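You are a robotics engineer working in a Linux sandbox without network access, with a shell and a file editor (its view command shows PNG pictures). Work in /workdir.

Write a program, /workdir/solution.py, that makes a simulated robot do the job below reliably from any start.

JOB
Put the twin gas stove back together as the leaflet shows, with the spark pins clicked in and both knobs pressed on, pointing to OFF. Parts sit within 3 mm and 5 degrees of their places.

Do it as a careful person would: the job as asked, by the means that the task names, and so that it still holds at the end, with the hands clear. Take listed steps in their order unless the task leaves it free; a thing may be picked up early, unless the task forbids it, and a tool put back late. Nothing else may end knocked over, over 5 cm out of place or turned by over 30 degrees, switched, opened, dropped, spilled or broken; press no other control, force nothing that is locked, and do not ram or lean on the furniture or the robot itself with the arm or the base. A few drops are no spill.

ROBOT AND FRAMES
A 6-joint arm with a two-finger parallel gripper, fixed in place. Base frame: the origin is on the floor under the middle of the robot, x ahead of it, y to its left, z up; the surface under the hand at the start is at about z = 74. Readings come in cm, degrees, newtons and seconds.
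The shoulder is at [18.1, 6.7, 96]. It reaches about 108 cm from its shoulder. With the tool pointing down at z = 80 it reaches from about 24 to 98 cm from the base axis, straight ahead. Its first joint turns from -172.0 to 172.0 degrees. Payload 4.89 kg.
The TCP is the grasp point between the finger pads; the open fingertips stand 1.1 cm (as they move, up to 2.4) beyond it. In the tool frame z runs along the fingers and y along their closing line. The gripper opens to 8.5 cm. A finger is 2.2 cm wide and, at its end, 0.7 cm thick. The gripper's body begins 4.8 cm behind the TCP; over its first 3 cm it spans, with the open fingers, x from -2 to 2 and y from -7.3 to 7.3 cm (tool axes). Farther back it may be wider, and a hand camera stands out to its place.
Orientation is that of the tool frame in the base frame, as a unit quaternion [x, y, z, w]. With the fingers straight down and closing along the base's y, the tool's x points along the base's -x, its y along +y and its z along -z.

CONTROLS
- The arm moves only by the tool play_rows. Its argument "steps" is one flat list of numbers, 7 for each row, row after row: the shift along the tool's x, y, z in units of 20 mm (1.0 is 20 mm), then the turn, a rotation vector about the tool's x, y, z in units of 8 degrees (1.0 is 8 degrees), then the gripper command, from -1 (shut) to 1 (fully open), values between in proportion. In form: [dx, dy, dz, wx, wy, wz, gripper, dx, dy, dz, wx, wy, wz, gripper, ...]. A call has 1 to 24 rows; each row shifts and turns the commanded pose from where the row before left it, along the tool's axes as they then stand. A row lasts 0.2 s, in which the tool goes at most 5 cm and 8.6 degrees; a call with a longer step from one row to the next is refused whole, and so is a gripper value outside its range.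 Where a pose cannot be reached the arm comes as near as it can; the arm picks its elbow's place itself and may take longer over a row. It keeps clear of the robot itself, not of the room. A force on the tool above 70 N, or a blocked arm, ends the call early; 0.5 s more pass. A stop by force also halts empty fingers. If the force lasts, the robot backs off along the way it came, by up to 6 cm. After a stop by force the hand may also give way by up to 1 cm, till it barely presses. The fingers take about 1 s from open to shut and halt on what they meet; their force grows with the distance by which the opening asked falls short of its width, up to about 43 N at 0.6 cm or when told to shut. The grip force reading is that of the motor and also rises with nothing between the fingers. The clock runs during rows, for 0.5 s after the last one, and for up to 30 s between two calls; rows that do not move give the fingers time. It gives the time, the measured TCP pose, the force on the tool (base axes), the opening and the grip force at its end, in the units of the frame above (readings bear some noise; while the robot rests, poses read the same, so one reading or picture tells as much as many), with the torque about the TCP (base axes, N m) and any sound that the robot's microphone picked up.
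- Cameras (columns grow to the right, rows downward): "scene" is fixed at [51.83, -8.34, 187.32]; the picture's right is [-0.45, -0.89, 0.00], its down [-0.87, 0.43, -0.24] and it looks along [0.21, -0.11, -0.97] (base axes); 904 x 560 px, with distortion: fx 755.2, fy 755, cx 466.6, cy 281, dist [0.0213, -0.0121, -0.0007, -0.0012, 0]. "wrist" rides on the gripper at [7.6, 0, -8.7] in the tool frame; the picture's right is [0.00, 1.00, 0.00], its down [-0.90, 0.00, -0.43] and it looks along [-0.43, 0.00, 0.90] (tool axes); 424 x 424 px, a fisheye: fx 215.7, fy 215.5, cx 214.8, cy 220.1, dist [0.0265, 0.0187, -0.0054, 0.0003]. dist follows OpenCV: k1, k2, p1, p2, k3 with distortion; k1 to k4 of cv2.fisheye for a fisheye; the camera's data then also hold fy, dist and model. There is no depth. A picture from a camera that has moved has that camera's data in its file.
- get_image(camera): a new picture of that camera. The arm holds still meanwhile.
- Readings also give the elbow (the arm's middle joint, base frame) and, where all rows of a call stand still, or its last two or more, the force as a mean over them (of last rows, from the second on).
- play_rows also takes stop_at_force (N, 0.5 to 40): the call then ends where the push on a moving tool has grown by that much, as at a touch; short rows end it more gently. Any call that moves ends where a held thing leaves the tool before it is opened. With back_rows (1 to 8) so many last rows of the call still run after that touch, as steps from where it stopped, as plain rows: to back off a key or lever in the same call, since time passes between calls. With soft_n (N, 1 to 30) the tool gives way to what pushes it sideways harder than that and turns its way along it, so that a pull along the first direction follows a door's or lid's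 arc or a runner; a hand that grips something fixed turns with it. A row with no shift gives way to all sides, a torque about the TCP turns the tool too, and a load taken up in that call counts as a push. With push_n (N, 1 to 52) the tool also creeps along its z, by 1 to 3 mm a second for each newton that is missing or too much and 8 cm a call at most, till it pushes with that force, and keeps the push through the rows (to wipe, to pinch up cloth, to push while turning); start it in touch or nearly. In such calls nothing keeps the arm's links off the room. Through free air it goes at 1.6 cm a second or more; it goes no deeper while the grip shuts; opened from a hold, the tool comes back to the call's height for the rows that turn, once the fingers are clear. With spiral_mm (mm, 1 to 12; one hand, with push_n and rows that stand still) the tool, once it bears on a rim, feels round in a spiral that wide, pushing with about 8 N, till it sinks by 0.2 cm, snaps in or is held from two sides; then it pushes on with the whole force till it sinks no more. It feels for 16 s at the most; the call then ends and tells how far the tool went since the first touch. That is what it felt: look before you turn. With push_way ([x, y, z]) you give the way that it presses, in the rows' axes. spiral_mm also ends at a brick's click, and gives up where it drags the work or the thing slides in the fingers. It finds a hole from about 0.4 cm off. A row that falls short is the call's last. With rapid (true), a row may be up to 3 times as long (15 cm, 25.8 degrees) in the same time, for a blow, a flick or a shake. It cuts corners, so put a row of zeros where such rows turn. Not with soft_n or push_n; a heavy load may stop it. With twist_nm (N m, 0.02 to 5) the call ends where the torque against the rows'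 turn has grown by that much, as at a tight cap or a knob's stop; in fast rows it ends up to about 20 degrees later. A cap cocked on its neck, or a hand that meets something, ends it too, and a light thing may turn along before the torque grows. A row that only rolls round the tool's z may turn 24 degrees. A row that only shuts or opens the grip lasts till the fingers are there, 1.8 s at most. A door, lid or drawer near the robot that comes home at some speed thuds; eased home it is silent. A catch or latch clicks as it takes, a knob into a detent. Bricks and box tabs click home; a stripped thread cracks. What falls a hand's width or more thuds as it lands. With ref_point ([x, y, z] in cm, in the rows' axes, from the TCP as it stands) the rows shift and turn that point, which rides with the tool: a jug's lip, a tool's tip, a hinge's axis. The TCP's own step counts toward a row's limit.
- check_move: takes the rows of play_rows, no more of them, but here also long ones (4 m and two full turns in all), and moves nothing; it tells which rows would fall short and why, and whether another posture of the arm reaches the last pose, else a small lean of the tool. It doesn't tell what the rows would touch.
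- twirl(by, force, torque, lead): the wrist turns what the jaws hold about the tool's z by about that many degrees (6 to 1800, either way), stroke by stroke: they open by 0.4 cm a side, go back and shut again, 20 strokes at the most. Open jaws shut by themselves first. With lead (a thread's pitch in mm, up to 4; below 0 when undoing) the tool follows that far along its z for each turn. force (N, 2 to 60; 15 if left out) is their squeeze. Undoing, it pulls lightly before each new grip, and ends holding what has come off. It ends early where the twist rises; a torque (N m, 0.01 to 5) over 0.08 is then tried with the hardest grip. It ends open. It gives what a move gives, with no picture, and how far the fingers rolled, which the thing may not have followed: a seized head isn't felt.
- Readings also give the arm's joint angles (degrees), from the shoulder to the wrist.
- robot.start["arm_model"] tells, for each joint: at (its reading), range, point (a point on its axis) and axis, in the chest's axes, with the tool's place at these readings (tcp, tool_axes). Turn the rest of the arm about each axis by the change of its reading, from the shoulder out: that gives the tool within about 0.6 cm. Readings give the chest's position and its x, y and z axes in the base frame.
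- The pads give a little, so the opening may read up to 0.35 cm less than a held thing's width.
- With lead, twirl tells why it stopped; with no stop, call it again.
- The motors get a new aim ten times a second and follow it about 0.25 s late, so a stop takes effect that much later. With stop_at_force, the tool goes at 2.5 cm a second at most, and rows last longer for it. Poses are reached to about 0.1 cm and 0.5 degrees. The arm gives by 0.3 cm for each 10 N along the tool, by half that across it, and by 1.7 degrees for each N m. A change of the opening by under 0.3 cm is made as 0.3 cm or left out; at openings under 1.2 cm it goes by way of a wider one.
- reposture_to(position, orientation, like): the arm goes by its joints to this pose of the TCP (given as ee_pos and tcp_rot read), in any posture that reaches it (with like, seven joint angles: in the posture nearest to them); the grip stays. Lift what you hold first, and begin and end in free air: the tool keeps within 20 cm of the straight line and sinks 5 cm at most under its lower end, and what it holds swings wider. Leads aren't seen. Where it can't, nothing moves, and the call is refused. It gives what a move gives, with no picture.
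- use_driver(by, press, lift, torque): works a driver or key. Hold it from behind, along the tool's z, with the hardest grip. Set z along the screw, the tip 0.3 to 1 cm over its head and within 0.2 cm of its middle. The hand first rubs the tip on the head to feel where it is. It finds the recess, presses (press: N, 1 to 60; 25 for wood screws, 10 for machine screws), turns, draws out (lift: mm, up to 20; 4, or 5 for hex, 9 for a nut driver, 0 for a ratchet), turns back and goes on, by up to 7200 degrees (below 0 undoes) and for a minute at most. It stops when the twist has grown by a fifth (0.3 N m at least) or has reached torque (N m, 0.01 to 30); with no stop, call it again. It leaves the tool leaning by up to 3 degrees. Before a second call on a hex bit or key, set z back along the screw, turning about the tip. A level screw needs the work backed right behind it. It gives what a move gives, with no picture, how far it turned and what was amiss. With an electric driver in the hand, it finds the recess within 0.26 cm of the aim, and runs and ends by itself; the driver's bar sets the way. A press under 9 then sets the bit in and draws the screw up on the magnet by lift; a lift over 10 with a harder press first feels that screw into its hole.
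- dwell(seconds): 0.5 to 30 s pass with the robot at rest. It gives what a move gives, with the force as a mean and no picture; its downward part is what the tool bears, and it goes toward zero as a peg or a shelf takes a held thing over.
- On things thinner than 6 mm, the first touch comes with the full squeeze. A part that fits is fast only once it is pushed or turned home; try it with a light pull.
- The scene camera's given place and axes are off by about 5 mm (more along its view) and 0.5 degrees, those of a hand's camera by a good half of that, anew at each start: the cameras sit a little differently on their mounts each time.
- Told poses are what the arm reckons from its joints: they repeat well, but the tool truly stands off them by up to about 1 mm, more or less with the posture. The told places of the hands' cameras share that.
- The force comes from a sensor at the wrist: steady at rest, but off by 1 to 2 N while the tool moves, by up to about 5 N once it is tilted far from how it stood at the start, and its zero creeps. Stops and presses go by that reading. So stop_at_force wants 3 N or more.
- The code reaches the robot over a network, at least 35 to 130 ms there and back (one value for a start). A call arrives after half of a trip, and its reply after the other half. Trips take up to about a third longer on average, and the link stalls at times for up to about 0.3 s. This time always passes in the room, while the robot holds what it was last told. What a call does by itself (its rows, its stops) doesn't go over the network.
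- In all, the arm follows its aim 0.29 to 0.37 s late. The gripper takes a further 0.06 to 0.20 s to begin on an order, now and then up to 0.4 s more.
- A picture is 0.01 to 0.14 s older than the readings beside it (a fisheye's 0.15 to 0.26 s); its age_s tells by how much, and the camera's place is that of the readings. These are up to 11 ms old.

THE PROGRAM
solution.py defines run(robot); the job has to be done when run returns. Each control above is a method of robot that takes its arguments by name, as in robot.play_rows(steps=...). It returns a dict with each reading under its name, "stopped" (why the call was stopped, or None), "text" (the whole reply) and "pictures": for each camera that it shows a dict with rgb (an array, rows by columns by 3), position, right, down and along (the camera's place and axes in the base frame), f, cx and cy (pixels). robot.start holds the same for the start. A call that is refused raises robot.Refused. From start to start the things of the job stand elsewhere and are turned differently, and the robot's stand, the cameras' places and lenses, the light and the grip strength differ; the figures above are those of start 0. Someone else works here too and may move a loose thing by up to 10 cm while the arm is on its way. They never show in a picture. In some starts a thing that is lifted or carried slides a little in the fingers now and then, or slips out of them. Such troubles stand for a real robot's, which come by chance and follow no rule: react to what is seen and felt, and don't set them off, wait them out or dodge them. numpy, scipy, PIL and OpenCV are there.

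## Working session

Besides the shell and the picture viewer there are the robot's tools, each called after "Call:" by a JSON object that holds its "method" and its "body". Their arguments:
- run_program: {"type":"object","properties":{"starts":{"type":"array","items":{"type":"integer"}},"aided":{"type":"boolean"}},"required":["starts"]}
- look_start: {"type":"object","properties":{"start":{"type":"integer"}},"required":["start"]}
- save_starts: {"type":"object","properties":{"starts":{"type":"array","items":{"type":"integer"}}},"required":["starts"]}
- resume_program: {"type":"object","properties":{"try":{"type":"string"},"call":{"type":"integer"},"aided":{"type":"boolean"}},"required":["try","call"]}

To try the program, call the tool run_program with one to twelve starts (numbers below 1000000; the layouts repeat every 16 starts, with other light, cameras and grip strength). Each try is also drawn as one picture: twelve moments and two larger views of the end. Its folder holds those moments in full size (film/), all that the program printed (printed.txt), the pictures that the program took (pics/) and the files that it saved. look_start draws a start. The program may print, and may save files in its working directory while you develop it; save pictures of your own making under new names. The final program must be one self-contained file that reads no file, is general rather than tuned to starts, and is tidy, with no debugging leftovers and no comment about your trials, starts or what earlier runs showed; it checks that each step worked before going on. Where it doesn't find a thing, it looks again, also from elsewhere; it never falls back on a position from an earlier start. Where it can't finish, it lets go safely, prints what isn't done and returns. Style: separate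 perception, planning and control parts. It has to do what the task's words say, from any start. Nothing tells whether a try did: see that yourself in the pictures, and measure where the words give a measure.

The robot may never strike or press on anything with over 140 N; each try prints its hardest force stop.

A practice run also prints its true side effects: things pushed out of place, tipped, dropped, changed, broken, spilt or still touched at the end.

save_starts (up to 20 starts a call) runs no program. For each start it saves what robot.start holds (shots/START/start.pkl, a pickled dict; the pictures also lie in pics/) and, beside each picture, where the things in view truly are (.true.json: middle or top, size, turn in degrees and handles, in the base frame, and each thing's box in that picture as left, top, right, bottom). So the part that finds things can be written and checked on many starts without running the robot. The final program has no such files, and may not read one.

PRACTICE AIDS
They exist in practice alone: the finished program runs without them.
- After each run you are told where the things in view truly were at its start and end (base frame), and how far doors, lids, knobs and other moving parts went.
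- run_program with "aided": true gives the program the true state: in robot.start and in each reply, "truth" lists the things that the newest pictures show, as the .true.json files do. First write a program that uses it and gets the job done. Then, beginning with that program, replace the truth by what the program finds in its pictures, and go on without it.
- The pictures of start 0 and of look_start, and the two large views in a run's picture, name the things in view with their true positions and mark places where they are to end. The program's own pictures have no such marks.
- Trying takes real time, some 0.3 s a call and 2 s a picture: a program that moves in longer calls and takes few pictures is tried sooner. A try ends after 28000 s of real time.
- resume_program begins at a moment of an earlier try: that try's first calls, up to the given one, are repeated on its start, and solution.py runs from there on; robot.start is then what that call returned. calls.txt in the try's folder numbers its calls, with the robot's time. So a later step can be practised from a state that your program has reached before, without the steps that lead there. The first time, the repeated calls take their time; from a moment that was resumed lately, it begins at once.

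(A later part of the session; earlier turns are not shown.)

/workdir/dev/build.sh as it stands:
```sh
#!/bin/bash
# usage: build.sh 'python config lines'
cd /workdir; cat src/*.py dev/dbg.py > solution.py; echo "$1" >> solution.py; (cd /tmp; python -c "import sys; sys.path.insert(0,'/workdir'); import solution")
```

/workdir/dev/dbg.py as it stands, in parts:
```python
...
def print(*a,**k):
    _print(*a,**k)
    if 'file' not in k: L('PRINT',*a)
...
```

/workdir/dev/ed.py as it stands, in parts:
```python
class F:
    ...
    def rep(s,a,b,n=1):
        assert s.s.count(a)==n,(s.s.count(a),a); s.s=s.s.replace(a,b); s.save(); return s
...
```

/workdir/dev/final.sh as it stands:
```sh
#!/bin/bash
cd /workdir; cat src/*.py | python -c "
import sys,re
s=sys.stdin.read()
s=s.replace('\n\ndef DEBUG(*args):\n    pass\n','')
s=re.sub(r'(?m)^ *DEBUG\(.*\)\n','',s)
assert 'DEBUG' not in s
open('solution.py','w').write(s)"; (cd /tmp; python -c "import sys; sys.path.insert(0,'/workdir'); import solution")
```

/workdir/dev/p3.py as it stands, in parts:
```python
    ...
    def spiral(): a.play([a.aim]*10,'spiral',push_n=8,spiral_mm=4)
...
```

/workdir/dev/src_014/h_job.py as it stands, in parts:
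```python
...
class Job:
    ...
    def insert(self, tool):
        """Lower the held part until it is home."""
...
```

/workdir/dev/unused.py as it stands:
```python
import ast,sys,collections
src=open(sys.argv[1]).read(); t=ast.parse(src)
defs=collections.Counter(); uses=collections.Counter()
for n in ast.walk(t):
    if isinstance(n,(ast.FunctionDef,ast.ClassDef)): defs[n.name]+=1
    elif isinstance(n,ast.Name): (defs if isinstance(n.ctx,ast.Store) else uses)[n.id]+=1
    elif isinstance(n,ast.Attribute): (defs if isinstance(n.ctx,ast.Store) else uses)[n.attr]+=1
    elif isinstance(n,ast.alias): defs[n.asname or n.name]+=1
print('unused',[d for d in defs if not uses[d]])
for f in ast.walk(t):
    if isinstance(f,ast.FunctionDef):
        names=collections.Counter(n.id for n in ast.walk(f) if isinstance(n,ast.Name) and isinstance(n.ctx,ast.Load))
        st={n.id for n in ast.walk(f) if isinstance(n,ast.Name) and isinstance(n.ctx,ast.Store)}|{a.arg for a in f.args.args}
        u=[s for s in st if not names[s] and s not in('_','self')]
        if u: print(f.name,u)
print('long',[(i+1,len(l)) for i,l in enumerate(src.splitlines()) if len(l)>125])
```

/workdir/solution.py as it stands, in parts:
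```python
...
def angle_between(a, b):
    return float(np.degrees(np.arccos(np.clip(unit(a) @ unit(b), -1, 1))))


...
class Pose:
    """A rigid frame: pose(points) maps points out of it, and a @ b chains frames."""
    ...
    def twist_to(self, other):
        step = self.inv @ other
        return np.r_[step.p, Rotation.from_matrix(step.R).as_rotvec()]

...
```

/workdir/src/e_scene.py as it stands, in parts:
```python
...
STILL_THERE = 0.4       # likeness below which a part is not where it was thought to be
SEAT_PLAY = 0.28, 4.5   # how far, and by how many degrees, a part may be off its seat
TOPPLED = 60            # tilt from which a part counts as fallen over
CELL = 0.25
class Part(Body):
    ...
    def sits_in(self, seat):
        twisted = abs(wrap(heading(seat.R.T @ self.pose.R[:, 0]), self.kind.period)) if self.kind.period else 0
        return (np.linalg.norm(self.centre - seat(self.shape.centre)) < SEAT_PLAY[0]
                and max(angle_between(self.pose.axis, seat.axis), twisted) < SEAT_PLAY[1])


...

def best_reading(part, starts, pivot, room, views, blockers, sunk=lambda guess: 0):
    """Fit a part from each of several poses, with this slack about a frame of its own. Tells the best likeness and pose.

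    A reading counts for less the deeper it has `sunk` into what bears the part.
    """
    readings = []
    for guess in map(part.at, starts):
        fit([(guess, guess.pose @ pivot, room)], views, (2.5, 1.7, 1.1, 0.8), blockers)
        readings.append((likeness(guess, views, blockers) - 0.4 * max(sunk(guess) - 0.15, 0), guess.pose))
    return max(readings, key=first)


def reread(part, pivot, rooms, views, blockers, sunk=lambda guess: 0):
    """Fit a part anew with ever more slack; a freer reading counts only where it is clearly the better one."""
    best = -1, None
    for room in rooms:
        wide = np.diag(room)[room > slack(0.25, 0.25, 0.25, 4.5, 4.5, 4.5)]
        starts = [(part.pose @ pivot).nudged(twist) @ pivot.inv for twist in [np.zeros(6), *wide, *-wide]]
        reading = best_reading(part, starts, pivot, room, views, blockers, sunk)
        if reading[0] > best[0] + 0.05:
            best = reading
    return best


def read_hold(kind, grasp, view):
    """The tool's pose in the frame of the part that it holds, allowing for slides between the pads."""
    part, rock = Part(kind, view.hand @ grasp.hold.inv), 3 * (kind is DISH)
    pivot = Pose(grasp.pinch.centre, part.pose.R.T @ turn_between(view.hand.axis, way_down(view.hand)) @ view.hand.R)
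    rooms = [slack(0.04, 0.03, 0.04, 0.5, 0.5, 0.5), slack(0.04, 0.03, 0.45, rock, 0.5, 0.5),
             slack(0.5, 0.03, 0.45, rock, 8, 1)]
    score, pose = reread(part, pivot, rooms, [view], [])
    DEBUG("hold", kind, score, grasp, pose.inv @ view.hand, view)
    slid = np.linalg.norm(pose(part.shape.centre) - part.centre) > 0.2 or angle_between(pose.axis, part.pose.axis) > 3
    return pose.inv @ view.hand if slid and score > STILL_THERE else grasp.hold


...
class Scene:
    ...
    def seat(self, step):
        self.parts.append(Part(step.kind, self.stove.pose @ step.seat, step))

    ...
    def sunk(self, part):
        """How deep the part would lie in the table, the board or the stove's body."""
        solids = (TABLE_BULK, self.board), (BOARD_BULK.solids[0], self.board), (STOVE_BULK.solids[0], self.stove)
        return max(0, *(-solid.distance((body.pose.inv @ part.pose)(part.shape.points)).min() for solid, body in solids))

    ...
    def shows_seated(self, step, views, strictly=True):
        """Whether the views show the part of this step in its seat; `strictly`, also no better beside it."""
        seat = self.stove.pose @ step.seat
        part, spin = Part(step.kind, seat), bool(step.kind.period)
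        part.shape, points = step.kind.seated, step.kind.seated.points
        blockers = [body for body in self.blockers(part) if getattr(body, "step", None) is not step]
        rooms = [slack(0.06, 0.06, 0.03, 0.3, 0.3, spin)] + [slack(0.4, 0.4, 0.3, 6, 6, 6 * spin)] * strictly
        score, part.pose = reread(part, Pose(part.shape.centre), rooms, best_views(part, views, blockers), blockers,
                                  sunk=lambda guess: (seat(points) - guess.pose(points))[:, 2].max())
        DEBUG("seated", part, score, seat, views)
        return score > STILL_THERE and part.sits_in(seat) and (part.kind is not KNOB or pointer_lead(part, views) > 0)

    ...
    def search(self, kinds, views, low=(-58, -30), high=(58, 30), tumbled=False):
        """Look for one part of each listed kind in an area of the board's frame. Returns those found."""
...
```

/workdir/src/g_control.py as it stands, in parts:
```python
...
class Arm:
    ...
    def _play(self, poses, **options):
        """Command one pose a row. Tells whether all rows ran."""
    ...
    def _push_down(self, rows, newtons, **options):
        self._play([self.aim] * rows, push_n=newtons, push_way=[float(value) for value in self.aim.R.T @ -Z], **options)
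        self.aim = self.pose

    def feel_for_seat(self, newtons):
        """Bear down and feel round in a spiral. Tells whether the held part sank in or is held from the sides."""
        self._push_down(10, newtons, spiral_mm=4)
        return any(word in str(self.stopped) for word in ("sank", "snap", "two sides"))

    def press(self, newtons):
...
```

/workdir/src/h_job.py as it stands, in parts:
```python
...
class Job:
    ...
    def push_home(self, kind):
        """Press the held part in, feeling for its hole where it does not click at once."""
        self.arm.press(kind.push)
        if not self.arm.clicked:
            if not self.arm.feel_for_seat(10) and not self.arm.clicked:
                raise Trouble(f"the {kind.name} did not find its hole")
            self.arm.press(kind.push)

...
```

```bash
cd /workdir && python - <<'E'
import sys; sys.path.insert(0,'dev')
from ed import F
f=F('src/e_scene.py')
f.rep('''SEAT_PLAY = 0.28, 4.5   # how far, and by how many degrees, a part may be off its seat
''','''SEAT_PLAY = 0.2, 0.28   # how far sideways and in height a part may be off its seat
SEAT_ANGLE = 4.5        # and by how many degrees
''').rep('''        return (np.linalg.norm(self.centre - seat(self.shape.centre)) < SEAT_PLAY[0]
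                and max(angle_between(self.pose.axis, seat.axis), twisted) < SEAT_PLAY[1])
''','''        off = self.centre - seat(self.shape.centre)
        return (np.hypot(np.hypot(*off[:2]) / SEAT_PLAY[0], off[2] / SEAT_PLAY[1]) < 1
                and max(angle_between(self.pose.axis, seat.axis), twisted) < SEAT_ANGLE)
''').rep('''def best_reading(part, starts, pivot, room, views, blockers, sunk=lambda guess: 0):''','''def best_reading(part, starts, pivot, room, views, blockers, amiss=lambda guess: 0):''').rep('''    A reading counts for less the deeper it has `sunk` into what bears the part.
''','''    A reading counts for less the more centimetres it is `amiss`, as when sunk into what bears the part.
''').rep("0.4 * max(sunk(guess) - 0.15, 0)","0.4 * max(amiss(guess) - 0.15, 0)").rep("def reread(part, pivot, rooms, views, blockers, sunk=lambda guess: 0):","def reread(part, pivot, rooms, views, blockers, amiss=lambda guess: 0):").rep("best_reading(part, starts, pivot, room, views, blockers, sunk)","best_reading(part, starts, pivot, room, views, blockers, amiss)").rep("sunk=lambda guess: (seat(points)","amiss=lambda guess: (seat(points)")
f.rep('''allowing for slides between the pads."""''','''allowing for slides between the pads, mostly downwards."""''').rep('''    score, pose = reread(part, pivot, rooms, [view], [])
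''','''    score, pose = reread(part, pivot, rooms, [view], [],
                         amiss=lambda guess: 2.5 * abs((part.pose @ pivot).twist_to(guess.pose @ pivot)[0]))
''')
F('src/g_control.py').rep('''        """Bear down and feel round in a spiral. Tells whether the held part sank in or is held from the sides."""
        self._push_down(10, newtons, spiral_mm=4)
        return any(word in str(self.stopped) for word in ("sank", "snap", "two sides"))
''','''        """Bear down and feel round in a spiral. Tells whether the held part went in; if not, the hand returns to the middle."""
        middle = self.aim
        self._push_down(10, newtons, spiral_mm=4)
        if self.clicked or any(word in str(self.stopped) for word in ("sank", "snap", "two sides")):
            return True
        self._play([Pose((*middle.p[:2], self.pose.p[2] + 0.05), middle.R)] * 2)
        return False
'''.replace('''Tells whether the held part went in; if not, the hand returns to the middle."""''','''Tells whether the held part went in; if not, goes back to the middle."""'''))
F('src/h_job.py').rep("if not self.arm.feel_for_seat(10) and not self.arm.clicked:","if not self.arm.feel_for_seat(10):")
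E
dev/final.sh; python dev/unused.py solution.py; grep -n "sunk" src/*.py; cat dev/t_seat.py
```

```text
unused ['run', '__call__', '__matmul__', '_']
long []
src/e_scene.py:84:    A reading counts for less the more centimetres it is `amiss`, as when sunk into what bears the part.
src/e_scene.py:243:    def sunk(self, part):
src/e_scene.py:275:            return best_reading(part, starts, pivot, room, views, blockers, self.sunk)
src/e_scene.py:284:                lifted = part.pose.shifted(self.sunk(part) * Z)
import sys; sys.path.insert(0,'/workdir/dev')
from t_model import *
rng=np.random.default_rng(0)
R=collections.defaultdict(lambda:collections.defaultdict(list))
runs=sys.argv[1].split(',')
def one(k,seat,V,sc):
    st=Step(k,'x',(0,0),0,'p'); st.seat=ST.inv@seat; return sc.shows_seated(st,V)
last={}
def DEBUG(tag,*a): last['a']=a
import lib; lib.DEBUG=DEBUG
for run in runs:
    S,E,M,ST,BD=load(run); seen=set()
    for e in E:
        if e[0]!='seated' or (len(sys.argv)>2 and not any(w in e[1] for w in sys.argv[2].split(','))): continue
        k=KINDS[e[1]]; seat=Pose(*e[5]); n=e[4]
        if e[3]>110: continue
        V=[shot_view(s,M) for s in S[e[3]-n+1:e[3]+1]]; nm=k.name.split()[-1]+str(min(n,3))
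        sc=Scene(ST); sc.board.pose=BD; sc.parts=truth_scene(S[e[3]],ST,BD); me=Part(k,seat)
        for p in sc.parts: p.pose.p[2]=min([ST.p[2]+st.seat.p[2] for st in leaflet_steps() if st.kind is p.kind]+[75.1,74],key=lambda z:abs(z-p.pose.p[2]))
        sc.parts.remove(min([p for p in sc.parts if p.kind is k],key=lambda p:np.linalg.norm(p.centre-me.centre)))
        ok=one(k,seat,V,sc); R[nm]['true'].append(ok)
        if not ok: p,s=last['a'][:2]; print(run,e[3],k.name,n,f'{s:.2f}',seat.inv(p.centre)-k.shape.centre,p.pose.tilt)
        for lab,sh,tl,up in (('s.4',.4,0,0),('t8',0.25,8,0),('t14',0.3,14,0),('up.5',0.3,0,.5)):
            w=turn(Z,rng.uniform(0,360))[:,0]; piv=Pose(k.width*w*(k is not PIN)*.8)
            D=Pose(sh*w*(-1)+up*Z)@piv@Pose(R=turn(np.cross(Z,w),tl))@piv.inv
            R[nm][lab].append(one(k,seat@D.inv,V,sc))
for nm,d in sorted(R.items()):
    print(nm,'; '.join(f'{l} {sum(x)}/{len(x)}' for l,x in d.items()))
```

```bash
cd /workdir && dev/build.sh ''
```

```text
(no output)
```

Call:
{"method": "run_program", "body": {"starts": [73,74,75,76,77,78,79,80,65], "aided": true}}

```text
start 73: the program ran to its end; ended at 720 s after 318 calls; force stops 0; side effects: none; picture: runs/030_start73/film.png
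truly, at the start (base frame, cm): drip dish middle [92.2, 6.5, 75.7], turned -37.0 degrees; large burner cup middle [85.2, -5.3, 76.5], turned -135.0 degrees; large flame ring middle [78.8, -0.4, 75.9], turned -135.0 degrees; large burner top middle [71.1, -3.3, 75.9], turned 153.0 degrees; pan support middle [103.5, -10.3, 78.2], turned -81.0 degrees; drip dish middle [35.4, -43.3, 75.7], turned 52.0 degrees; small burner cup middle [51.6, -41.0, 76.5], turned -135.0 degrees; small flame ring middle [48.6, -22.8, 75.5], turned -157.0 degrees; small burner top middle [61.3, -10.3, 75.4], turned 56.0 degrees; pan support middle [49.6, -57.7, 78.2], turned -32.0 degrees; spark pin middle [64.8, -16.5, 77.0], turned -135.0 degrees; stove knob middle [69.4, -12.6, 76.2], turned -135.0 degrees; stove knob middle [56.7, -15.1, 75.9], turned 143.0 degrees
truly, at the end (base frame, cm): drip dish middle [84.2, -24.1, 81.5], turned -59.0 degrees; large burner cup middle [84.2, -24.1, 82.9], turned 141.0 degrees; large flame ring middle [84.2, -24.1, 84.6], turned -142.0 degrees; large burner top middle [84.2, -24.0, 85.7], turned 147.0 degrees; pan support middle [84.1, -24.1, 84.0], turned -45.0 degrees; drip dish middle [69.2, -38.9, 81.5], turned 138.0 degrees; small burner cup middle [69.3, -38.9, 82.9], turned -49.0 degrees; small flame ring middle [69.3, -38.9, 84.6], turned -158.0 degrees; small burner top middle [69.4, -38.9, 85.7], turned 62.0 degrees; pan support middle [69.3, -38.9, 84.0], turned 45.0 degrees; stove knob middle [72.3, -21.7, 82.3], turned -135.0 degrees; spark pin middle [71.9, -41.5, 83.3], turned -146.0 degrees; stove knob middle [66.9, -27.0, 82.3], turned -135.0 degrees; twin stove middle [75.0, -30.4, 78.7], turned -135.0 degrees; gas stove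 board middle [71.1, -25.8, 75.2], turned -135.0 degrees; gas stove leaflet middle [77.6, -63.7, 87.3], turned -132.0 degrees
stove knob on the left: the stove knob is not between the fingers
The stove is back together.
calls 318 pics 91 cpu 74

start 74: the program ran to its end; ended at 678 s after 298 calls; force stops 0; side effects: none; picture: runs/030_start74/film.png
truly, at the start (base frame, cm): drip dish middle [77.5, 21.3, 75.6], turned 172.0 degrees; large burner cup middle [74.0, 3.7, 76.5], turned -37.0 degrees; large flame ring middle [69.0, 10.9, 75.9], turned -138.0 degrees; large burner top middle [60.5, -0.4, 75.9], turned -135.0 degrees; pan support middle [93.5, -0.5, 78.1], turned -105.0 degrees; drip dish middle [19.8, -37.5, 75.7], turned 168.0 degrees; small burner cup middle [37.5, -33.9, 76.5], turned -135.0 degrees; small flame ring middle [29.6, -22.7, 75.9], turned -89.0 degrees; small burner top middle [34.9, -26.8, 75.9], turned -42.0 degrees; pan support middle [38.3, -48.9, 78.2], turned -135.0 degrees; stove knob middle [75.8, -4.0, 76.2], turned 122.0 degrees; stove knob middle [45.1, -6.8, 76.2], turned 8.0 degrees; twin stove middle [60.8, -23.3, 78.7], turned -135.0 degrees
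truly, at the end (base frame, cm): drip dish middle [70.0, -17.0, 81.5], turned 155.0 degrees; large burner cup middle [70.0, -17.0, 82.9], turned -74.0 degrees; large flame ring middle [70.1, -16.9, 84.6], turned -164.0 degrees; large burner top middle [70.0, -16.9, 85.7], turned -138.0 degrees; pan support middle [70.0, -16.9, 84.0], turned -135.0 degrees; drip dish middle [55.2, -31.9, 81.5], turned 161.0 degrees; small burner cup middle [55.2, -31.8, 82.9], turned -48.0 degrees; small flame ring middle [55.2, -31.8, 84.6], turned -69.0 degrees; small burner top middle [55.2, -31.9, 85.7], turned -33.0 degrees; pan support middle [55.2, -31.8, 84.0], turned -135.0 degrees; stove knob middle [52.8, -19.9, 82.3], turned -135.0 degrees; spark pin middle [57.8, -34.4, 83.3], turned -156.0 degrees; stove knob middle [58.1, -14.6, 82.3], turned -135.0 degrees; twin stove middle [60.8, -23.3, 78.7], turned -135.0 degrees; gas stove board middle [56.9, -18.7, 75.2], turned -135.0 degrees; gas stove leaflet middle [74.1, -47.2, 87.3], turned -144.0 degrees
The stove is back together.
calls 298 pics 85 cpu 55

start 75: the program ran to its end; ended at 667 s after 303 calls; force stops 0; side effects: none; picture: runs/030_start75/film.png
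truly, at the start (base frame, cm): drip dish middle [81.6, -0.8, 75.7], turned -47.0 degrees; large burner cup middle [78.1, -12.4, 76.5], turned -135.0 degrees; large flame ring middle [71.8, -7.4, 75.9], turned -135.0 degrees; large burner top middle [62.0, -9.5, 75.5], turned -116.0 degrees; pan support middle [97.4, -18.7, 78.2], turned 163.0 degrees; drip dish middle [30.5, -53.6, 75.7], turned -149.0 degrees; small burner cup middle [44.5, -48.1, 76.5], turned -135.0 degrees; small flame ring middle [33.8, -37.8, 75.5], turned -89.0 degrees; small burner top middle [43.6, -35.4, 75.9], turned -167.0 degrees; pan support middle [45.4, -63.1, 78.2], turned -135.0 degrees; spark pin middle [57.8, -23.5, 77.0], turned -135.0 degrees; stove knob middle [56.2, -17.5, 76.2], turned 110.0 degrees; spark pin middle [54.7, -26.7, 77.0], turned -135.0 degrees; stove knob middle [50.3, -24.3, 76.2], turned -95.0 degrees
truly, at the end (base frame, cm): drip dish middle [77.0, -31.1, 81.5], turned -101.0 degrees; large burner cup middle [77.1, -31.1, 82.9], turned 149.0 degrees; large flame ring middle [77.2, -31.2, 84.6], turned -144.0 degrees; large burner top middle [77.1, -31.1, 85.7], turned -103.0 degrees; pan support middle [77.1, -31.1, 84.0], turned 135.0 degrees; drip dish middle [62.2, -45.9, 81.5], turned -161.0 degrees; small burner cup middle [62.2, -45.9, 82.9], turned -49.0 degrees; small flame ring middle [62.2, -45.9, 84.6], turned -90.0 degrees; small burner top middle [62.2, -46.0, 85.7], turned -155.0 degrees; pan support middle [62.2, -46.0, 84.0], turned -136.0 degrees; stove knob middle [65.2, -28.7, 82.3], turned -135.0 degrees; spark pin middle [64.8, -48.6, 83.3], turned -133.0 degrees; stove knob middle [59.8, -34.1, 82.3], turned -135.0 degrees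; twin stove middle [67.9, -37.5, 78.7], turned -135.0 degrees; gas stove board middle [64.0, -32.9, 75.2], turned -135.0 degrees; gas stove leaflet middle [82.4, -63.9, 87.3], turned -117.0 degrees
The stove is back together.
calls 303 pics 85 cpu 55

start 76: the program ran to its end; ended at 718 s after 316 calls; force stops 0; side effects: none; picture: runs/030_start76/film.png
truly, at the start (base frame, cm): drip dish middle [89.1, 14.3, 75.7], turned 51.0 degrees; large burner cup middle [80.5, 0.0, 76.5], turned -50.0 degrees; large flame ring middle [71.8, 6.7, 75.9], turned -135.0 degrees; large burner top middle [67.5, -0.4, 75.9], turned -135.0 degrees; pan support middle [101.8, -0.6, 78.0], turned 143.0 degrees; drip dish middle [31.5, -37.8, 75.7], turned -135.0 degrees; small burner cup middle [44.5, -33.9, 76.5], turned -135.0 degrees; small flame ring middle [33.9, -25.1, 75.9], turned -75.0 degrees; small burner top middle [53.4, -3.6, 75.3], turned 29.0 degrees; pan support middle [45.4, -48.9, 78.2], turned -135.0 degrees; stove knob middle [85.7, -5.9, 76.2], turned -104.0 degrees; stove knob middle [45.0, -12.1, 75.8], turned -146.0 degrees; twin stove middle [67.9, -23.3, 78.7], turned -135.0 degrees; gas stove board middle [64.0, -18.7, 75.2], turned -135.0 degrees
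truly, at the end (base frame, cm): drip dish middle [77.1, -16.9, 81.5], turned 56.0 degrees; large burner cup middle [77.1, -17.0, 82.9], turned -110.0 degrees; large flame ring middle [77.1, -17.0, 84.6], turned -158.0 degrees; large burner top middle [77.2, -17.0, 85.7], turned -122.0 degrees; pan support middle [77.1, -17.0, 84.0], turned 135.0 degrees; drip dish middle [62.2, -31.9, 81.5], turned -103.0 degrees; small burner cup middle [62.2, -31.8, 82.9], turned -49.0 degrees; small flame ring middle [62.2, -31.8, 84.6], turned -63.0 degrees; small burner top middle [62.1, -31.8, 85.7], turned 41.0 degrees; pan support middle [62.2, -31.8, 84.0], turned -45.0 degrees; stove knob middle [59.8, -19.9, 82.3], turned -135.0 degrees; spark pin middle [64.9, -34.4, 83.3], turned -145.0 degrees; stove knob middle [65.2, -14.6, 82.3], turned -135.0 degrees; twin stove middle [67.9, -23.3, 78.7], turned -135.0 degrees; gas stove board middle [64.0, -18.7, 75.2], turned -135.0 degrees; gas stove leaflet middle [71.5, -55.8, 87.3], turned -140.0 degrees
small burner top on the right: the small burner top is not between the fingers
The stove is back together.
calls 316 pics 91 cpu 65

start 77: the program ran to its end; ended at 665 s after 301 calls; force stops 0; side effects: none; picture: runs/030_start77/film.png
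truly, at the start (base frame, cm): drip dish middle [84.4, 18.7, 75.7], turned -57.0 degrees; large burner cup middle [78.1, 1.8, 76.5], turned -135.0 degrees; large flame ring middle [70.4, 8.1, 75.9], turned -59.0 degrees; large burner top middle [67.5, -0.4, 75.9], turned -135.0 degrees; pan support middle [98.1, -1.2, 78.2], turned 11.0 degrees; drip dish middle [29.8, -39.7, 75.7], turned 30.0 degrees; small burner cup middle [44.5, -34.0, 76.5], turned -135.0 degrees; small flame ring middle [42.4, -25.2, 75.9], turned 54.0 degrees; small burner top middle [50.5, -7.4, 75.6], turned 148.0 degrees; pan support middle [45.4, -48.9, 78.2], turned -135.0 degrees; spark pin middle [57.8, -9.4, 77.0], turned -135.0 degrees; stove knob middle [54.1, -3.1, 75.8], turned -54.0 degrees; spark pin middle [54.7, -12.5, 77.0], turned -135.0 degrees; stove knob middle [45.8, -13.2, 76.2], turned 163.0 degrees; twin stove middle [67.9, -23.3, 78.7], turned -135.0 degrees; gas stove board middle [64.0, -18.8, 75.2], turned -135.0 degrees
truly, at the end (base frame, cm): drip dish middle [77.1, -17.0, 81.5], turned -41.0 degrees; large burner cup middle [77.1, -17.0, 82.9], turned 161.0 degrees; large flame ring middle [77.1, -17.0, 84.6], turned -89.0 degrees; large burner top middle [77.1, -17.0, 85.7], turned -126.0 degrees; pan support middle [77.0, -17.0, 84.0], turned 45.0 degrees; drip dish middle [62.2, -31.8, 81.5], turned 34.0 degrees; small burner cup middle [62.2, -31.9, 82.9], turned -46.0 degrees; small flame ring middle [62.2, -31.9, 84.6], turned 65.0 degrees; small burner top middle [62.2, -31.9, 85.7], turned 145.0 degrees; pan support middle [62.2, -31.8, 84.0], turned -45.0 degrees; stove knob middle [65.2, -14.6, 82.3], turned -135.0 degrees; spark pin middle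 [64.9, -34.5, 83.3], turned -145.0 degrees; stove knob middle [59.8, -19.9, 82.3], turned -134.0 degrees; twin stove middle [67.9, -23.4, 78.7], turned -135.0 degrees; gas stove board middle [64.0, -18.8, 75.2], turned -135.0 degrees; gas stove leaflet middle [68.8, -58.0, 87.3], turned -143.0 degrees
The stove is back together.
calls 301 pics 85 cpu 60

start 78: the program ran to its end; ended at 685 s after 302 calls; force stops 0; side effects: none; picture: runs/030_start78/film.png
truly, at the start (base frame, cm): drip dish middle [76.9, 14.8, 75.7], turned 53.0 degrees; large burner cup middle [71.1, 1.8, 76.5], turned -135.0 degrees; large flame ring middle [64.7, 6.7, 75.9], turned -135.0 degrees; large burner top middle [60.5, -0.4, 75.9], turned -135.0 degrees; pan support middle [94.1, 3.0, 78.1], turned 115.0 degrees; drip dish middle [24.4, -37.8, 75.7], turned -135.0 degrees; small burner cup middle [34.0, -18.7, 76.5], turned -139.0 degrees; small flame ring middle [34.9, -28.1, 75.9], turned 76.0 degrees; small burner top middle [39.5, -12.7, 75.9], turned 162.0 degrees; pan support middle [38.3, -48.9, 78.2], turned -135.0 degrees; spark pin middle [50.7, -9.4, 77.0], turned -135.0 degrees; stove knob middle [50.4, -3.2, 76.2], turned 51.0 degrees; spark pin middle [47.6, -12.5, 77.0], turned -135.0 degrees; stove knob middle [42.4, -19.0, 76.2], turned 174.0 degrees; gas stove board middle [56.9, -18.7, 75.2], turned -135.0 degrees; twin stove middle [60.8, -23.3, 78.7], turned -135.0 degrees
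truly, at the end (base frame, cm): drip dish middle [70.1, -17.0, 81.5], turned 77.0 degrees; large burner cup middle [70.0, -16.9, 82.9], turned 144.0 degrees; large flame ring middle [70.1, -17.0, 84.6], turned 144.0 degrees; large burner top middle [70.1, -16.9, 85.7], turned -129.0 degrees; pan support middle [70.0, -16.9, 84.0], turned 135.0 degrees; drip dish middle [55.2, -31.9, 81.5], turned -94.0 degrees; small burner cup middle [55.2, -31.9, 82.9], turned -131.0 degrees; small flame ring middle [55.3, -31.9, 84.6], turned 80.0 degrees; small burner top middle [55.3, -31.9, 85.7], turned 148.0 degrees; pan support middle [55.2, -31.8, 84.0], turned -135.0 degrees; stove knob middle [58.1, -14.6, 82.3], turned -135.0 degrees; spark pin middle [57.8, -34.4, 83.3], turned -155.0 degrees; stove knob middle [52.8, -19.9, 82.3], turned -136.0 degrees; twin stove middle [60.8, -23.3, 78.7], turned -135.0 degrees; gas stove board middle [56.9, -18.7, 75.2], turned -135.0 degrees; gas stove leaflet middle [68.2, -56.2, 87.3], turned -146.0 degrees
The stove is back together.
calls 302 pics 85 cpu 53

start 79: the program ran to its end; ended at 650 s after 301 calls; force stops 0; side effects: none; picture: runs/030_start79/film.png
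truly, at the start (base frame, cm): drip dish middle [86.1, 12.1, 75.7], turned -72.0 degrees; large burner cup middle [81.7, -1.8, 76.5], turned -135.0 degrees; large flame ring middle [75.3, 3.2, 75.9], turned -135.0 degrees; large burner top middle [67.7, -0.2, 75.9], turned 107.0 degrees; pan support middle [104.7, -7.8, 78.2], turned -138.0 degrees; drip dish middle [32.2, -41.6, 75.7], turned 61.0 degrees; small burner cup middle [48.1, -37.5, 76.5], turned -135.0 degrees; small flame ring middle [45.0, -31.2, 75.9], turned 85.0 degrees; small burner top middle [47.4, -19.0, 75.9], turned 109.0 degrees; pan support middle [48.9, -52.5, 78.2], turned -135.0 degrees; stove knob middle [57.9, -6.4, 75.8], turned 164.0 degrees; stove knob middle [54.3, -20.7, 76.2], turned -135.0 degrees
truly, at the end (base frame, cm): drip dish middle [80.6, -20.5, 81.5], turned -140.0 degrees; large burner cup middle [80.7, -20.6, 82.9], turned 145.0 degrees; large flame ring middle [80.7, -20.6, 84.6], turned -156.0 degrees; large burner top middle [80.6, -20.6, 85.7], turned 86.0 degrees; pan support middle [80.5, -20.6, 84.0], turned -135.0 degrees; drip dish middle [65.7, -35.4, 81.5], turned 60.0 degrees; small burner cup middle [65.8, -35.4, 82.9], turned -49.0 degrees; small flame ring middle [65.8, -35.4, 84.6], turned 100.0 degrees; small burner top middle [65.7, -35.4, 85.7], turned 102.0 degrees; pan support middle [65.7, -35.4, 84.0], turned -45.0 degrees; stove knob middle [63.4, -23.5, 82.3], turned -134.0 degrees; spark pin middle [68.4, -38.0, 83.3], turned -145.0 degrees; stove knob middle [68.7, -18.1, 82.3], turned -135.0 degrees; twin stove middle [71.4, -26.9, 78.7], turned -135.0 degrees; gas stove board middle [67.5, -22.3, 75.2], turned -135.0 degrees; gas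 stove leaflet middle [83.4, -57.0, 87.3], turned -138.0 degrees
The stove is back together.
calls 301 pics 85 cpu 55

start 80: the program ran to its end; ended at 686 s after 299 calls; force stops 0; side effects: none; picture: runs/030_start80/film.png
truly, at the start (base frame, cm): drip dish middle [101.5, 10.0, 75.7], turned -141.0 degrees; large burner cup middle [92.3, -5.3, 76.5], turned -135.0 degrees; large flame ring middle [87.2, 4.0, 75.9], turned 149.0 degrees; large burner top middle [80.4, -2.9, 75.9], turned -54.0 degrees; pan support middle [113.2, -9.0, 78.2], turned 97.0 degrees; drip dish middle [44.5, -46.9, 75.7], turned -37.0 degrees; small burner cup middle [58.7, -41.0, 76.5], turned -135.0 degrees; small flame ring middle [51.0, -30.2, 75.9], turned 71.0 degrees; small burner top middle [66.3, -13.9, 75.9], turned 46.0 degrees; pan support middle [59.5, -56.0, 78.2], turned -135.0 degrees; spark pin middle [71.9, -16.5, 77.0], turned -135.0 degrees; stove knob middle [72.6, -9.0, 76.2], turned 100.0 degrees; spark pin middle [68.8, -19.6, 77.0], turned -135.0 degrees; stove knob middle [65.2, -22.5, 76.2], turned 42.0 degrees
truly, at the end (base frame, cm): drip dish middle [91.2, -24.1, 81.5], turned -137.0 degrees; large burner cup middle [91.3, -24.1, 82.9], turned 160.0 degrees; large flame ring middle [91.3, -24.0, 84.6], turned 136.0 degrees; large burner top middle [91.2, -24.0, 85.7], turned -56.0 degrees; pan support middle [91.2, -24.0, 84.0], turned 135.0 degrees; drip dish middle [76.3, -38.9, 81.5], turned -34.0 degrees; small burner cup middle [76.4, -38.9, 82.9], turned -36.0 degrees; small flame ring middle [76.4, -38.9, 84.6], turned 79.0 degrees; small burner top middle [76.3, -38.9, 85.7], turned 36.0 degrees; pan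 support middle [76.3, -38.9, 84.0], turned -45.0 degrees; stove knob middle [74.0, -27.0, 82.3], turned -135.0 degrees; spark pin middle [79.0, -41.5, 83.3], turned -175.0 degrees; stove knob middle [79.3, -21.7, 82.3], turned -135.0 degrees; twin stove middle [82.0, -30.4, 78.7], turned -135.0 degrees; gas stove board middle [78.1, -25.8, 75.2], turned -135.0 degrees; gas stove leaflet middle [92.7, -60.3, 87.3], turned -121.0 degrees
The stove is back together.
calls 299 pics 85 cpu 53

start 65: the program ran to its end; ended at 716 s after 315 calls; force stops 0; side effects: none; picture: runs/030_start65/film.png
truly, at the start (base frame, cm): drip dish middle [86.6, 3.2, 75.7], turned -135.0 degrees; large burner cup middle [81.7, -8.9, 76.5], turned -135.0 degrees; large flame ring middle [75.3, -3.9, 75.9], turned -135.0 degrees; large burner top middle [68.3, -8.9, 75.9], turned 77.0 degrees; pan support middle [105.7, -12.7, 78.0], turned -138.0 degrees; drip dish middle [35.0, -48.4, 75.7], turned -135.0 degrees; small burner cup middle [48.1, -44.6, 76.5], turned -135.0 degrees; small flame ring middle [50.7, -26.4, 75.9], turned -45.0 degrees; small burner top middle [46.1, -34.1, 75.9], turned -69.0 degrees; pan support middle [48.9, -59.5, 78.2], turned -135.0 degrees; spark pin middle [61.3, -20.0, 77.0], turned -135.0 degrees; stove knob middle [61.7, -13.9, 76.2], turned 117.0 degrees; spark pin middle [58.2, -23.1, 77.0], turned -135.0 degrees; stove knob middle [56.9, -19.2, 76.2], turned -49.0 degrees; twin stove middle [71.4, -34.0, 78.7], turned -135.0 degrees; gas stove board middle [67.5, -29.4, 75.2], turned -135.0 degrees
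truly, at the end (base frame, cm): drip dish middle [80.7, -27.6, 81.5], turned -152.0 degrees; large burner cup middle [80.6, -27.6, 82.9], turned 141.0 degrees; large flame ring middle [80.6, -27.6, 84.6], turned -145.0 degrees; large burner top middle [80.6, -27.7, 85.7], turned 74.0 degrees; pan support middle [80.6, -27.6, 84.0], turned -135.0 degrees; drip dish middle [65.8, -42.5, 81.5], turned -103.0 degrees; small burner cup middle [65.8, -42.5, 82.9], turned -58.0 degrees; small flame ring middle [65.8, -42.4, 84.6], turned -43.0 degrees; small burner top middle [65.8, -42.5, 85.7], turned -58.0 degrees; pan support middle [65.8, -42.4, 84.0], turned -135.0 degrees; stove knob middle [63.4, -30.5, 82.3], turned -135.0 degrees; spark pin middle [68.4, -45.1, 83.3], turned -140.0 degrees; stove knob middle [68.7, -25.2, 82.3], turned -135.0 degrees; twin stove middle [71.4, -34.0, 78.7], turned -135.0 degrees; gas stove board middle [67.5, -29.4, 75.2], turned -135.0 degrees; gas stove leaflet middle [82.9, -60.2, 87.3], turned -137.0 degrees
drip dish on the right: the drip dish is not between the fingers
The stove is back together.
calls 315 pics 91 cpu 60
```

```bash
cd /workdir; cat > dev/margins.py <<'E'
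import sys,re,glob,numpy as np,collections
np.set_printoptions(precision=2,suppress=True,linewidth=170)
f=lambda s:np.array(s.split(),float)
G=collections.defaultdict(lambda:collections.defaultdict(list))
for d in sorted(sum((glob.glob('runs/'+a+'*') for a in sys.argv[1:]),[])):
    k=None
    for l in open(d+'/log.txt'):
        if 'plan ====' in l: k=re.search(r'==== (.*?) at',l)[1]
        if m:=re.search(r'touch \[(.*?)\]',l): G[k]['touch'].append(f(m[1])[2])
        if 'spiral' in l: print(d[5:],k,l[14:170].strip())
        if m:=re.search(r'seated (.*?) (\d) (\d\.\d+) off \[(.*?)\] tilt (\S+) yaw (\S+) . vs seat +truth-est \[(.*?)\] tilt (\d+)',l):
            g=G[m[1]]; g['seat'].append(float(m[3])); g['xy'].append(np.hypot(*f(m[4])[:2])); g['true'].append(np.hypot(*f(m[7])[:2])); g['n6'].append(m[2]=='6'); g['tilt'].append(float(m[5]))
        if m:=re.search(r'review (.*?) (\d\.\d+) d (\d+)',l):
            G[m[1]]['rev'].append(float(m[2]))
            if float(m[2])<.45: print(d[5:],l[14:150].strip())
        if m:=re.search(r'hold (.*?) (\d\.\d+) slid',l): G[m[1]]['hold'].append(float(m[2]))
for k,g in G.items():
    s=lambda n,lo:np.sort(g[n])[:2] if lo else np.sort(g[n])[-2:]
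    print(f'{k:17s} touch',s('touch',1),s('touch',0),'rev',s('rev',1),'hold',s('hold',1),'seat',s('seat',1),'xy',s('xy',0),'true',s('true',0),'tilt',s('tilt',0),'n6',sum(g['n6']))
E
python dev/margins.py 030
```

```text
030_start65 review drip dish 0.12 d 7 moved [ 0.15 -0.    0.  ]  truth-est [-3.64  1.58 -0.09] tilt 0 yaw -135.0
030_start73 small burner cup rows 10 {'push_n': 8, 'spiral_mm': 4} p [ 69.24 -38.87  85.14] F [ 9.7 -4.4  5.3] w 4.32 44.1
030_start73 review stove knob 0.06 d 2 moved [-0.05  0.04 -0.  ]  truth-est [-6.28 -0.7   0.06] tilt 0 yaw -132.0
030_start75 review spark pin 0.41 d 2 moved [0.01 0.01 0.  ]  truth-est [ 0.04  0.18 -0.02] tilt 0 yaw -135.0
030_start76 review small burner top 0.26 d 2 moved [-0.22  0.43 -0.  ]  truth-est [ 0.16  0.66 -0.16] tilt 25 yaw 28.0
030_start77 review small burner top 0.43 d 2 moved [ 0.    0.05 -0.  ]  truth-est [ 0.02  0.16 -0.15] tilt 46 yaw 149.0
030_start78 small burner top rows 10 {'push_n': 8, 'spiral_mm': 4} p [ 55.26 -31.97  87.79] F [-0.2 -0.5  1.3] w 3.99 37.0 stopped in row 10: it sank and bears again, or is held fro
spark pin         touch [0.56 0.63] [0.87 0.88] rev [0.41 0.54] hold [] seat [] xy [] true [] tilt [] n6 0
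drip dish         touch [-0.11 -0.1 ] [0.04 0.06] rev [0.12] hold [0.66 0.66] seat [0.61 0.62] xy [0.08 0.08] true [0.12 0.14] tilt [0.4 0.4] n6 0
large burner cup  touch [-0.06 -0.05] [-0.02 -0.02] rev [0.63 0.63] hold [0.67 0.67] seat [0.65 0.67] xy [0.06 0.06] true [0.14 0.21] tilt [0.6 0.6] n6 0
small burner cup  touch [-0.09 -0.07] [0.  0.4] rev [0.69 0.69] hold [0.52 0.68] seat [0.68 0.69] xy [0.04 0.07] true [0.09 0.11] tilt [0.4 0.4] n6 0
large flame ring  touch [-0.11 -0.09] [-0.06 -0.03] rev [0.59 0.63] hold [0.64 0.69] seat [0.72 0.73] xy [0.11 0.12] true [0.14 0.16] tilt [0.4 0.5] n6 0
small flame ring  touch [-0.13 -0.09] [-0.02 -0.02] rev [0.59 0.63] hold [0.58 0.58] seat [0.71 0.73] xy [0.06 0.09] true [0.12 0.14] tilt [0.3 3.7] n6 0
large burner top  touch [-0.07 -0.06] [0.02 0.03] rev [0.69 0.73] hold [0.58 0.6 ] seat [0.58 0.58] xy [0.09 0.1 ] true [0.14 0.14] tilt [3.1 4.3] n6 0
small burner top  touch [-0.07 -0.07] [0.09 0.53] rev [0.26 0.43] hold [0.49 0.67] seat [0.76 0.78] xy [0.15 0.15] true [0.16 0.16] tilt [3.1 3.6] n6 0
stove knob        touch [0.05 0.07] [0.18 0.72] rev [0.06 0.46] hold [] seat [0.67 0.69] xy [0.03 0.04] true [0.1  0.14] tilt [0.2 0.2] n6 0
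pan support       touch [-0.02 -0.02] [0.04 0.09] rev [] hold [0.7  0.76] seat [0.8 0.8] xy [0.1  0.11] true [0.14 0.14] tilt [0.2 0.3] n6 0
```

```bash
cd /workdir; grep -A12 "plan ==== small burner cup" runs/030_start73/log.txt | sed 's/  */ /g' | cut -c1-190; echo; grep -A22 "plan ==== small burner top" runs/030_start76/log.txt | sed 's/  */ /g' | cut -c1-190 | head -32; echo; grep -A11 "plan ==== small burner top" runs/030_start78/log.txt | sed 's/  */ /g' | cut -c1-190; echo; grep -A9 "plan ==== small burner top" runs/030_start77/log.txt | sed 's/  */ /g' | cut -c1-190; grep -m3 "sight small burner top" runs/030_start76/log.txt runs/030_start77/log.txt | sed 's/  */ /g' | cut -c1-190
```

```text
[128 298s] plan ==== small burner cup at [24.48 -2.96 1.43] ptilt 0 lean 0 depth 0.80 open 6.6 tooltilt 0 roll 76 w 4.4 goal tilt 0 tool 0 (0.8s)
[135 313s] review small burner cup 0.69 d 2 moved [-0. -0.03 0. ] truth-est [-0.03 -0.01 -0.03] tilt 0 yaw -135.0
[136 316s] set_opening 4.39 (0.0s)
[137 318s] in hand [-0.03 0.03 -0.01] tilt 1 exp 0 dyaw -98 w 4.37
[139 322s] hold small burner cup 0.75 slid [-0.02 0.01 -0.01] [-0.5 -0.6 0. ] tilt 0.7 truth-est [-0.04 -0.08 0.01] tilt 1 yaw -48.0
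[140 326s] rows 22 {'stop_at_force': 4} p [ 69.28 -38.91 85.62] F [-0.3 -0.8 -0.3] w 4.37 45.6 stopped in row 17: the force on the tool changed by as much as was asked; the commanded po 
[140 326s] touch [-0.02 -0.02 0.4 ] 
[141 344s] rows 10 {'push_n': 8, 'spiral_mm': 4} p [ 69.24 -38.87 85.14] F [ 9.7 -4.4 5.3] w 4.32 44.1 
[149 356s] seated small burner cup 2 0.68 off [ 0.05 -0.05 -0.02] tilt 0.3 yaw -0.0 | vs seat truth-est [ 0.08 -0.07 -0.06] tilt 0 yaw -49.0
[149 356s] plan ==== large flame ring at [-23.5 -12.45 0.8 ] ptilt 0 lean 0 depth 0.42 open 8.0 tooltilt 0 roll 7 w 5.8 goal tilt 0 tool 0 (0.8s)
[155 368s] review large flame ring 0.63 d 2 moved [0. 0.01 0. ] truth-est [0.06 0.02 0.01] tilt 0 yaw -135.0
[156 370s] set_opening 5.8 (0.0s)
[157 372s] in hand [-0.06 -0.02 -0.05] tilt 0 exp 0 dyaw -117 w 5.8

[199 456s] plan ==== small burner top at [ -3.22 -18.08 0.17] ptilt 34 lean 0 depth 0.34 open 6.2 tooltilt 34 roll 36 w 3.96 goal tilt 0 tool 0 (1.8s)
[201 462s] review small burner top 0.65 d 9 moved [-0.17 0.18 -0. ] truth-est [ 0.01 0.21 -0.16] tilt 25 yaw 28.0
[205 470s] review small burner top 0.26 d 2 moved [-0.22 0.43 -0. ] truth-est [ 0.16 0.66 -0.16] tilt 25 yaw 28.0
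[205 470s] PRINT small burner top on the right: the small burner top is not between the fingers
[214 488s] sight small burner top 0.79 [ -3.22 -18.1 -0.11] tilt 25 truth-est [ 0. -0.03 0.12] tilt 25 yaw 28.0
[214 488s] sight small burner top 0.57 [ -3.24 -18.24 0.21] tilt 156 truth-est [ 0.02 0.12 -0.2 ] tilt 25 yaw 28.0
[214 488s] search 1 of 1 (8.2s)
[214 488s] plan ==== small burner top at [ -3.22 -18.1 -0.11] ptilt 25 lean 0 depth 0.34 open 6.2 tooltilt 25 roll 41 w 3.96 goal tilt 0 tool 0 (2.3s)
[220 510s] review small burner top 0.73 d 2 moved [ 0.08 -0.12 0. ] truth-est [-0.03 -0.13 0.12] tilt 25 yaw 28.0
[221 512s] set_opening 3.96 (0.0s)
[222 514s] in hand [ 0.04 -0.02 -0.15] tilt 24 exp 25 dyaw 173 w 3.96
[224 517s] hold small burner top 0.71 slid [ 0.02 -0. -0.01] [-0.3 -0.1 -0. ] tilt 0.7 truth-est [ 0.02 -0.05 0.15] tilt 2 yaw 42.0
[225 522s] rows 22 {'stop_at_force': 4} p [ 62.09 -31.78 87.86] F [0. 0.3 1.3] w 3.96 39.8 stopped in row 21: the force on the tool changed by as much as was asked; the commanded po 
[225 522s] touch [-0.07 -0.02 -0.07] 
[231 532s] seated small burner top 2 0.81 off [ 0.05 -0.14 -0.08] tilt 1.9 yaw 0.1 | vs seat truth-est [ 0.08 -0.1 0.01] tilt 0 yaw 41.0
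[231 532s] plan ==== stove knob at [ 8.75 -18.11 0.64] ptilt 26 lean 15 depth 0.75 open 3.5 tooltilt 11 roll 20 w 1.25 goal tilt 0 tool 15 (0.2s)
[237 544s] review stove knob 0.59 d 2 moved [ 0.04 -0.06 -0. ] truth-est [0. 0.02 0.07] tilt 26 yaw -146.0
[238 546s] set_opening 1.28 (0.0s)
[239 548s] in hand [ 0.1 -0.04 -0.05] tilt 25 exp 26 dyaw 0 w 1.28
[241 555s] rows 22 {'stop_at_force': 4} p [ 65.53 -14.91 84.46] F [0. 0.8 1. ] w 1.28 40.2 stopped in row 18: the force on the tool changed by as much as was asked; the commanded po 
[241 555s] touch [ 0.05 -0.03 0.14] 
[242 558s] rows 10 {'push_n': 48, 'soft_n': 2} p [ 65.58 -14.99 84.29] F [-0.4 3.1 48.1] w 1.28 39.3 snap
[243 560s] rows 8 {'push_n': 1, 'soft_n': 1} p [ 65.58 -14.96 84.3 ] F [-0.3 0.7 0.7] w 1.28 40.3 
[249 570s] seated stove knob 2 0.75 off [ 0.02 0.01 -0. ] tilt 0.1 yaw -0.3 | vs seat truth-est [0.01 0.04 0.05] tilt 0 yaw -135.0
[249 570s] plan ==== stove knob at [-24.37 6.32 0.99] ptilt 0 lean 15 depth 0.34 open 2.5 tooltilt 15 roll -0 w 1.25 goal tilt 0 tool 15 (0.3s)
[255 582s] review stove knob 0.46 d 2 moved [-0.03 -0.01 0. ] truth-est [-0.1 -0.03 0.13] tilt 0 yaw -104.0
[256 584s] set_opening 1.32 (0.0s)
[257 586s] in hand [ 0.09 -0.02 -0.15] tilt 0 exp 0 dyaw -0 w 1.32
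[259 595s] rows 22 {'stop_at_force': 4} p [ 60.24 -20.34 84.7 ] F [-0.3 0.4 0.9] w 1.32 39.7 stopped in row 19: the force on the tool changed by as much as was asked; the commanded po 
[259 595s] touch [-0.02 -0. 0.08] 

[196 450s] plan ==== small burner top at [ 8.12 -16.6 0.74] ptilt 0 lean 0 depth 0.34 open 6.2 tooltilt 0 roll -6 w 3.96 goal tilt 0 tool 0 (1.0s)
[203 464s] review small burner top 0.49 d 2 moved [-0.24 0.15 -0. ] truth-est [-0.1 0.31 0.04] tilt 0 yaw 162.0
[204 466s] set_opening 3.99 (0.0s)
[205 468s] in hand [-0.31 -0.05 -0.02] tilt 0 exp 0 dyaw -116 w 3.99
[207 471s] hold small burner top 0.49 slid [0.02 0. 0.05] [0.1 0.6 0. ] tilt 0.6 truth-est [-0.05 0.37 0.12] tilt 0 yaw 149.0
[208 476s] rows 22 {'stop_at_force': 4} p [ 55.35 -32.16 88.42] F [0.6 0.5 0.6] w 3.99 36.8 stopped in row 17: the force on the tool changed by as much as was asked; the commanded po 
[208 476s] touch [-0. -0.08 0.53] 
[209 480s] rows 10 {'push_n': 8, 'spiral_mm': 4} p [ 55.26 -31.97 87.79] F [-0.2 -0.5 1.3] w 3.99 37.0 stopped in row 10: it sank and bears again, or is held from two sides; the commanded po
[215 490s] seated small burner top 2 0.76 off [ 0. 0.12 -0.05] tilt 3.6 yaw 0.0 | vs seat truth-est [-0.06 0.15 -0.03] tilt 0 yaw 148.0
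[215 490s] plan ==== stove knob at [ -6.39 -15.57 1.06] ptilt 0 lean 0 depth 0.75 open 3.5 tooltilt 0 roll 18 w 1.25 goal tilt 0 tool 0 (0.2s)
[221 502s] review stove knob 0.62 d 2 moved [ 0.01 -0. -0. ] truth-est [ 0.02 -0.02 0.02] tilt 0 yaw 51.0
[222 504s] set_opening 1.29 (0.0s)

[197 441s] plan ==== small burner top at [ 1.49 -17.57 0.46] ptilt 48 lean 15 depth 0.15 open 5.2 tooltilt 33 roll 24 w 3.96 goal tilt 0 tool 15 (5.5s)
[203 459s] review small burner top 0.43 d 2 moved [ 0. 0.05 -0. ] truth-est [ 0.02 0.16 -0.15] tilt 46 yaw 149.0
[204 461s] set_opening 3.92 (0.0s)
[205 463s] in hand [-0.06 -0.04 0.12] tilt 46 exp 48 dyaw -75 w 3.92
[207 466s] hold small burner top 0.75 slid [-0.11 0.02 0.18] [ 0. 0.1 -0. ] tilt 0.2 truth-est [ 0.01 -0.06 -0.03] tilt 2 yaw 145.0
[209 472s] rows 22 {'stop_at_force': 4} p [ 62.65 -32.27 88.21] F [0.6 0.3 0.7] w 3.92 43.0 stopped in row 20: the force on the tool changed by as much as was asked; the commanded po 
[209 472s] touch [ 0.05 -0.08 -0.02] 
[215 482s] seated small burner top 2 0.86 off [ 0.1 0.01 -0.04] tilt 3.1 yaw -0.0 | vs seat truth-est [ 0.09 0.05 -0.08] tilt 0 yaw 145.0
[215 482s] plan ==== stove knob at [ -4.09 -18.08 0.61] ptilt 24 lean 0 depth 0.75 open 3.5 tooltilt 24 roll -53 w 1.25 goal tilt 0 tool 0 (0.2s)
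[221 493s] review stove knob 0.60 d 2 moved [-0.01 0.04 -0. ] truth-est [-0.02 0.05 0. ] tilt 26 yaw -54.0
runs/030_start76/log.txt:[ 33 67s] sight small burner top 0.74 [ -3.22 -18.08 0.17] tilt 34 truth-est [ 0. -0.04 0.04] tilt 35 yaw 29.0
runs/030_start76/log.txt:[214 488s] sight small burner top 0.79 [ -3.22 -18.1 -0.11] tilt 25 truth-est [ 0. -0.03 0.12] tilt 25 yaw 28.0
runs/030_start76/log.txt:[214 488s] sight small burner top 0.57 [ -3.24 -18.24 0.21] tilt 156 truth-est [ 0.02 0.12 -0.2 ] tilt 25 yaw 28.0
runs/030_start77/log.txt:[ 33 65s] sight small burner top 0.75 [ 1.49 -17.57 0.46] tilt 48 truth-est [ 0.04 0.09 -0.05] tilt 48 yaw 148.0
runs/030_start77/log.txt:[ 33 65s] sight small burner top 0.46 [ -4.07 -17.98 -0.05] tilt 18 truth-est [5.61 0.5 0.46] tilt 48 yaw 148.0
runs/030_start77/log.txt:[ 33 65s] sight small burner top 0.45 [ -4.07 -17.99 -0.04] tilt 17 truth-est [5.61 0.5 0.45] tilt 48 yaw 148.0
```

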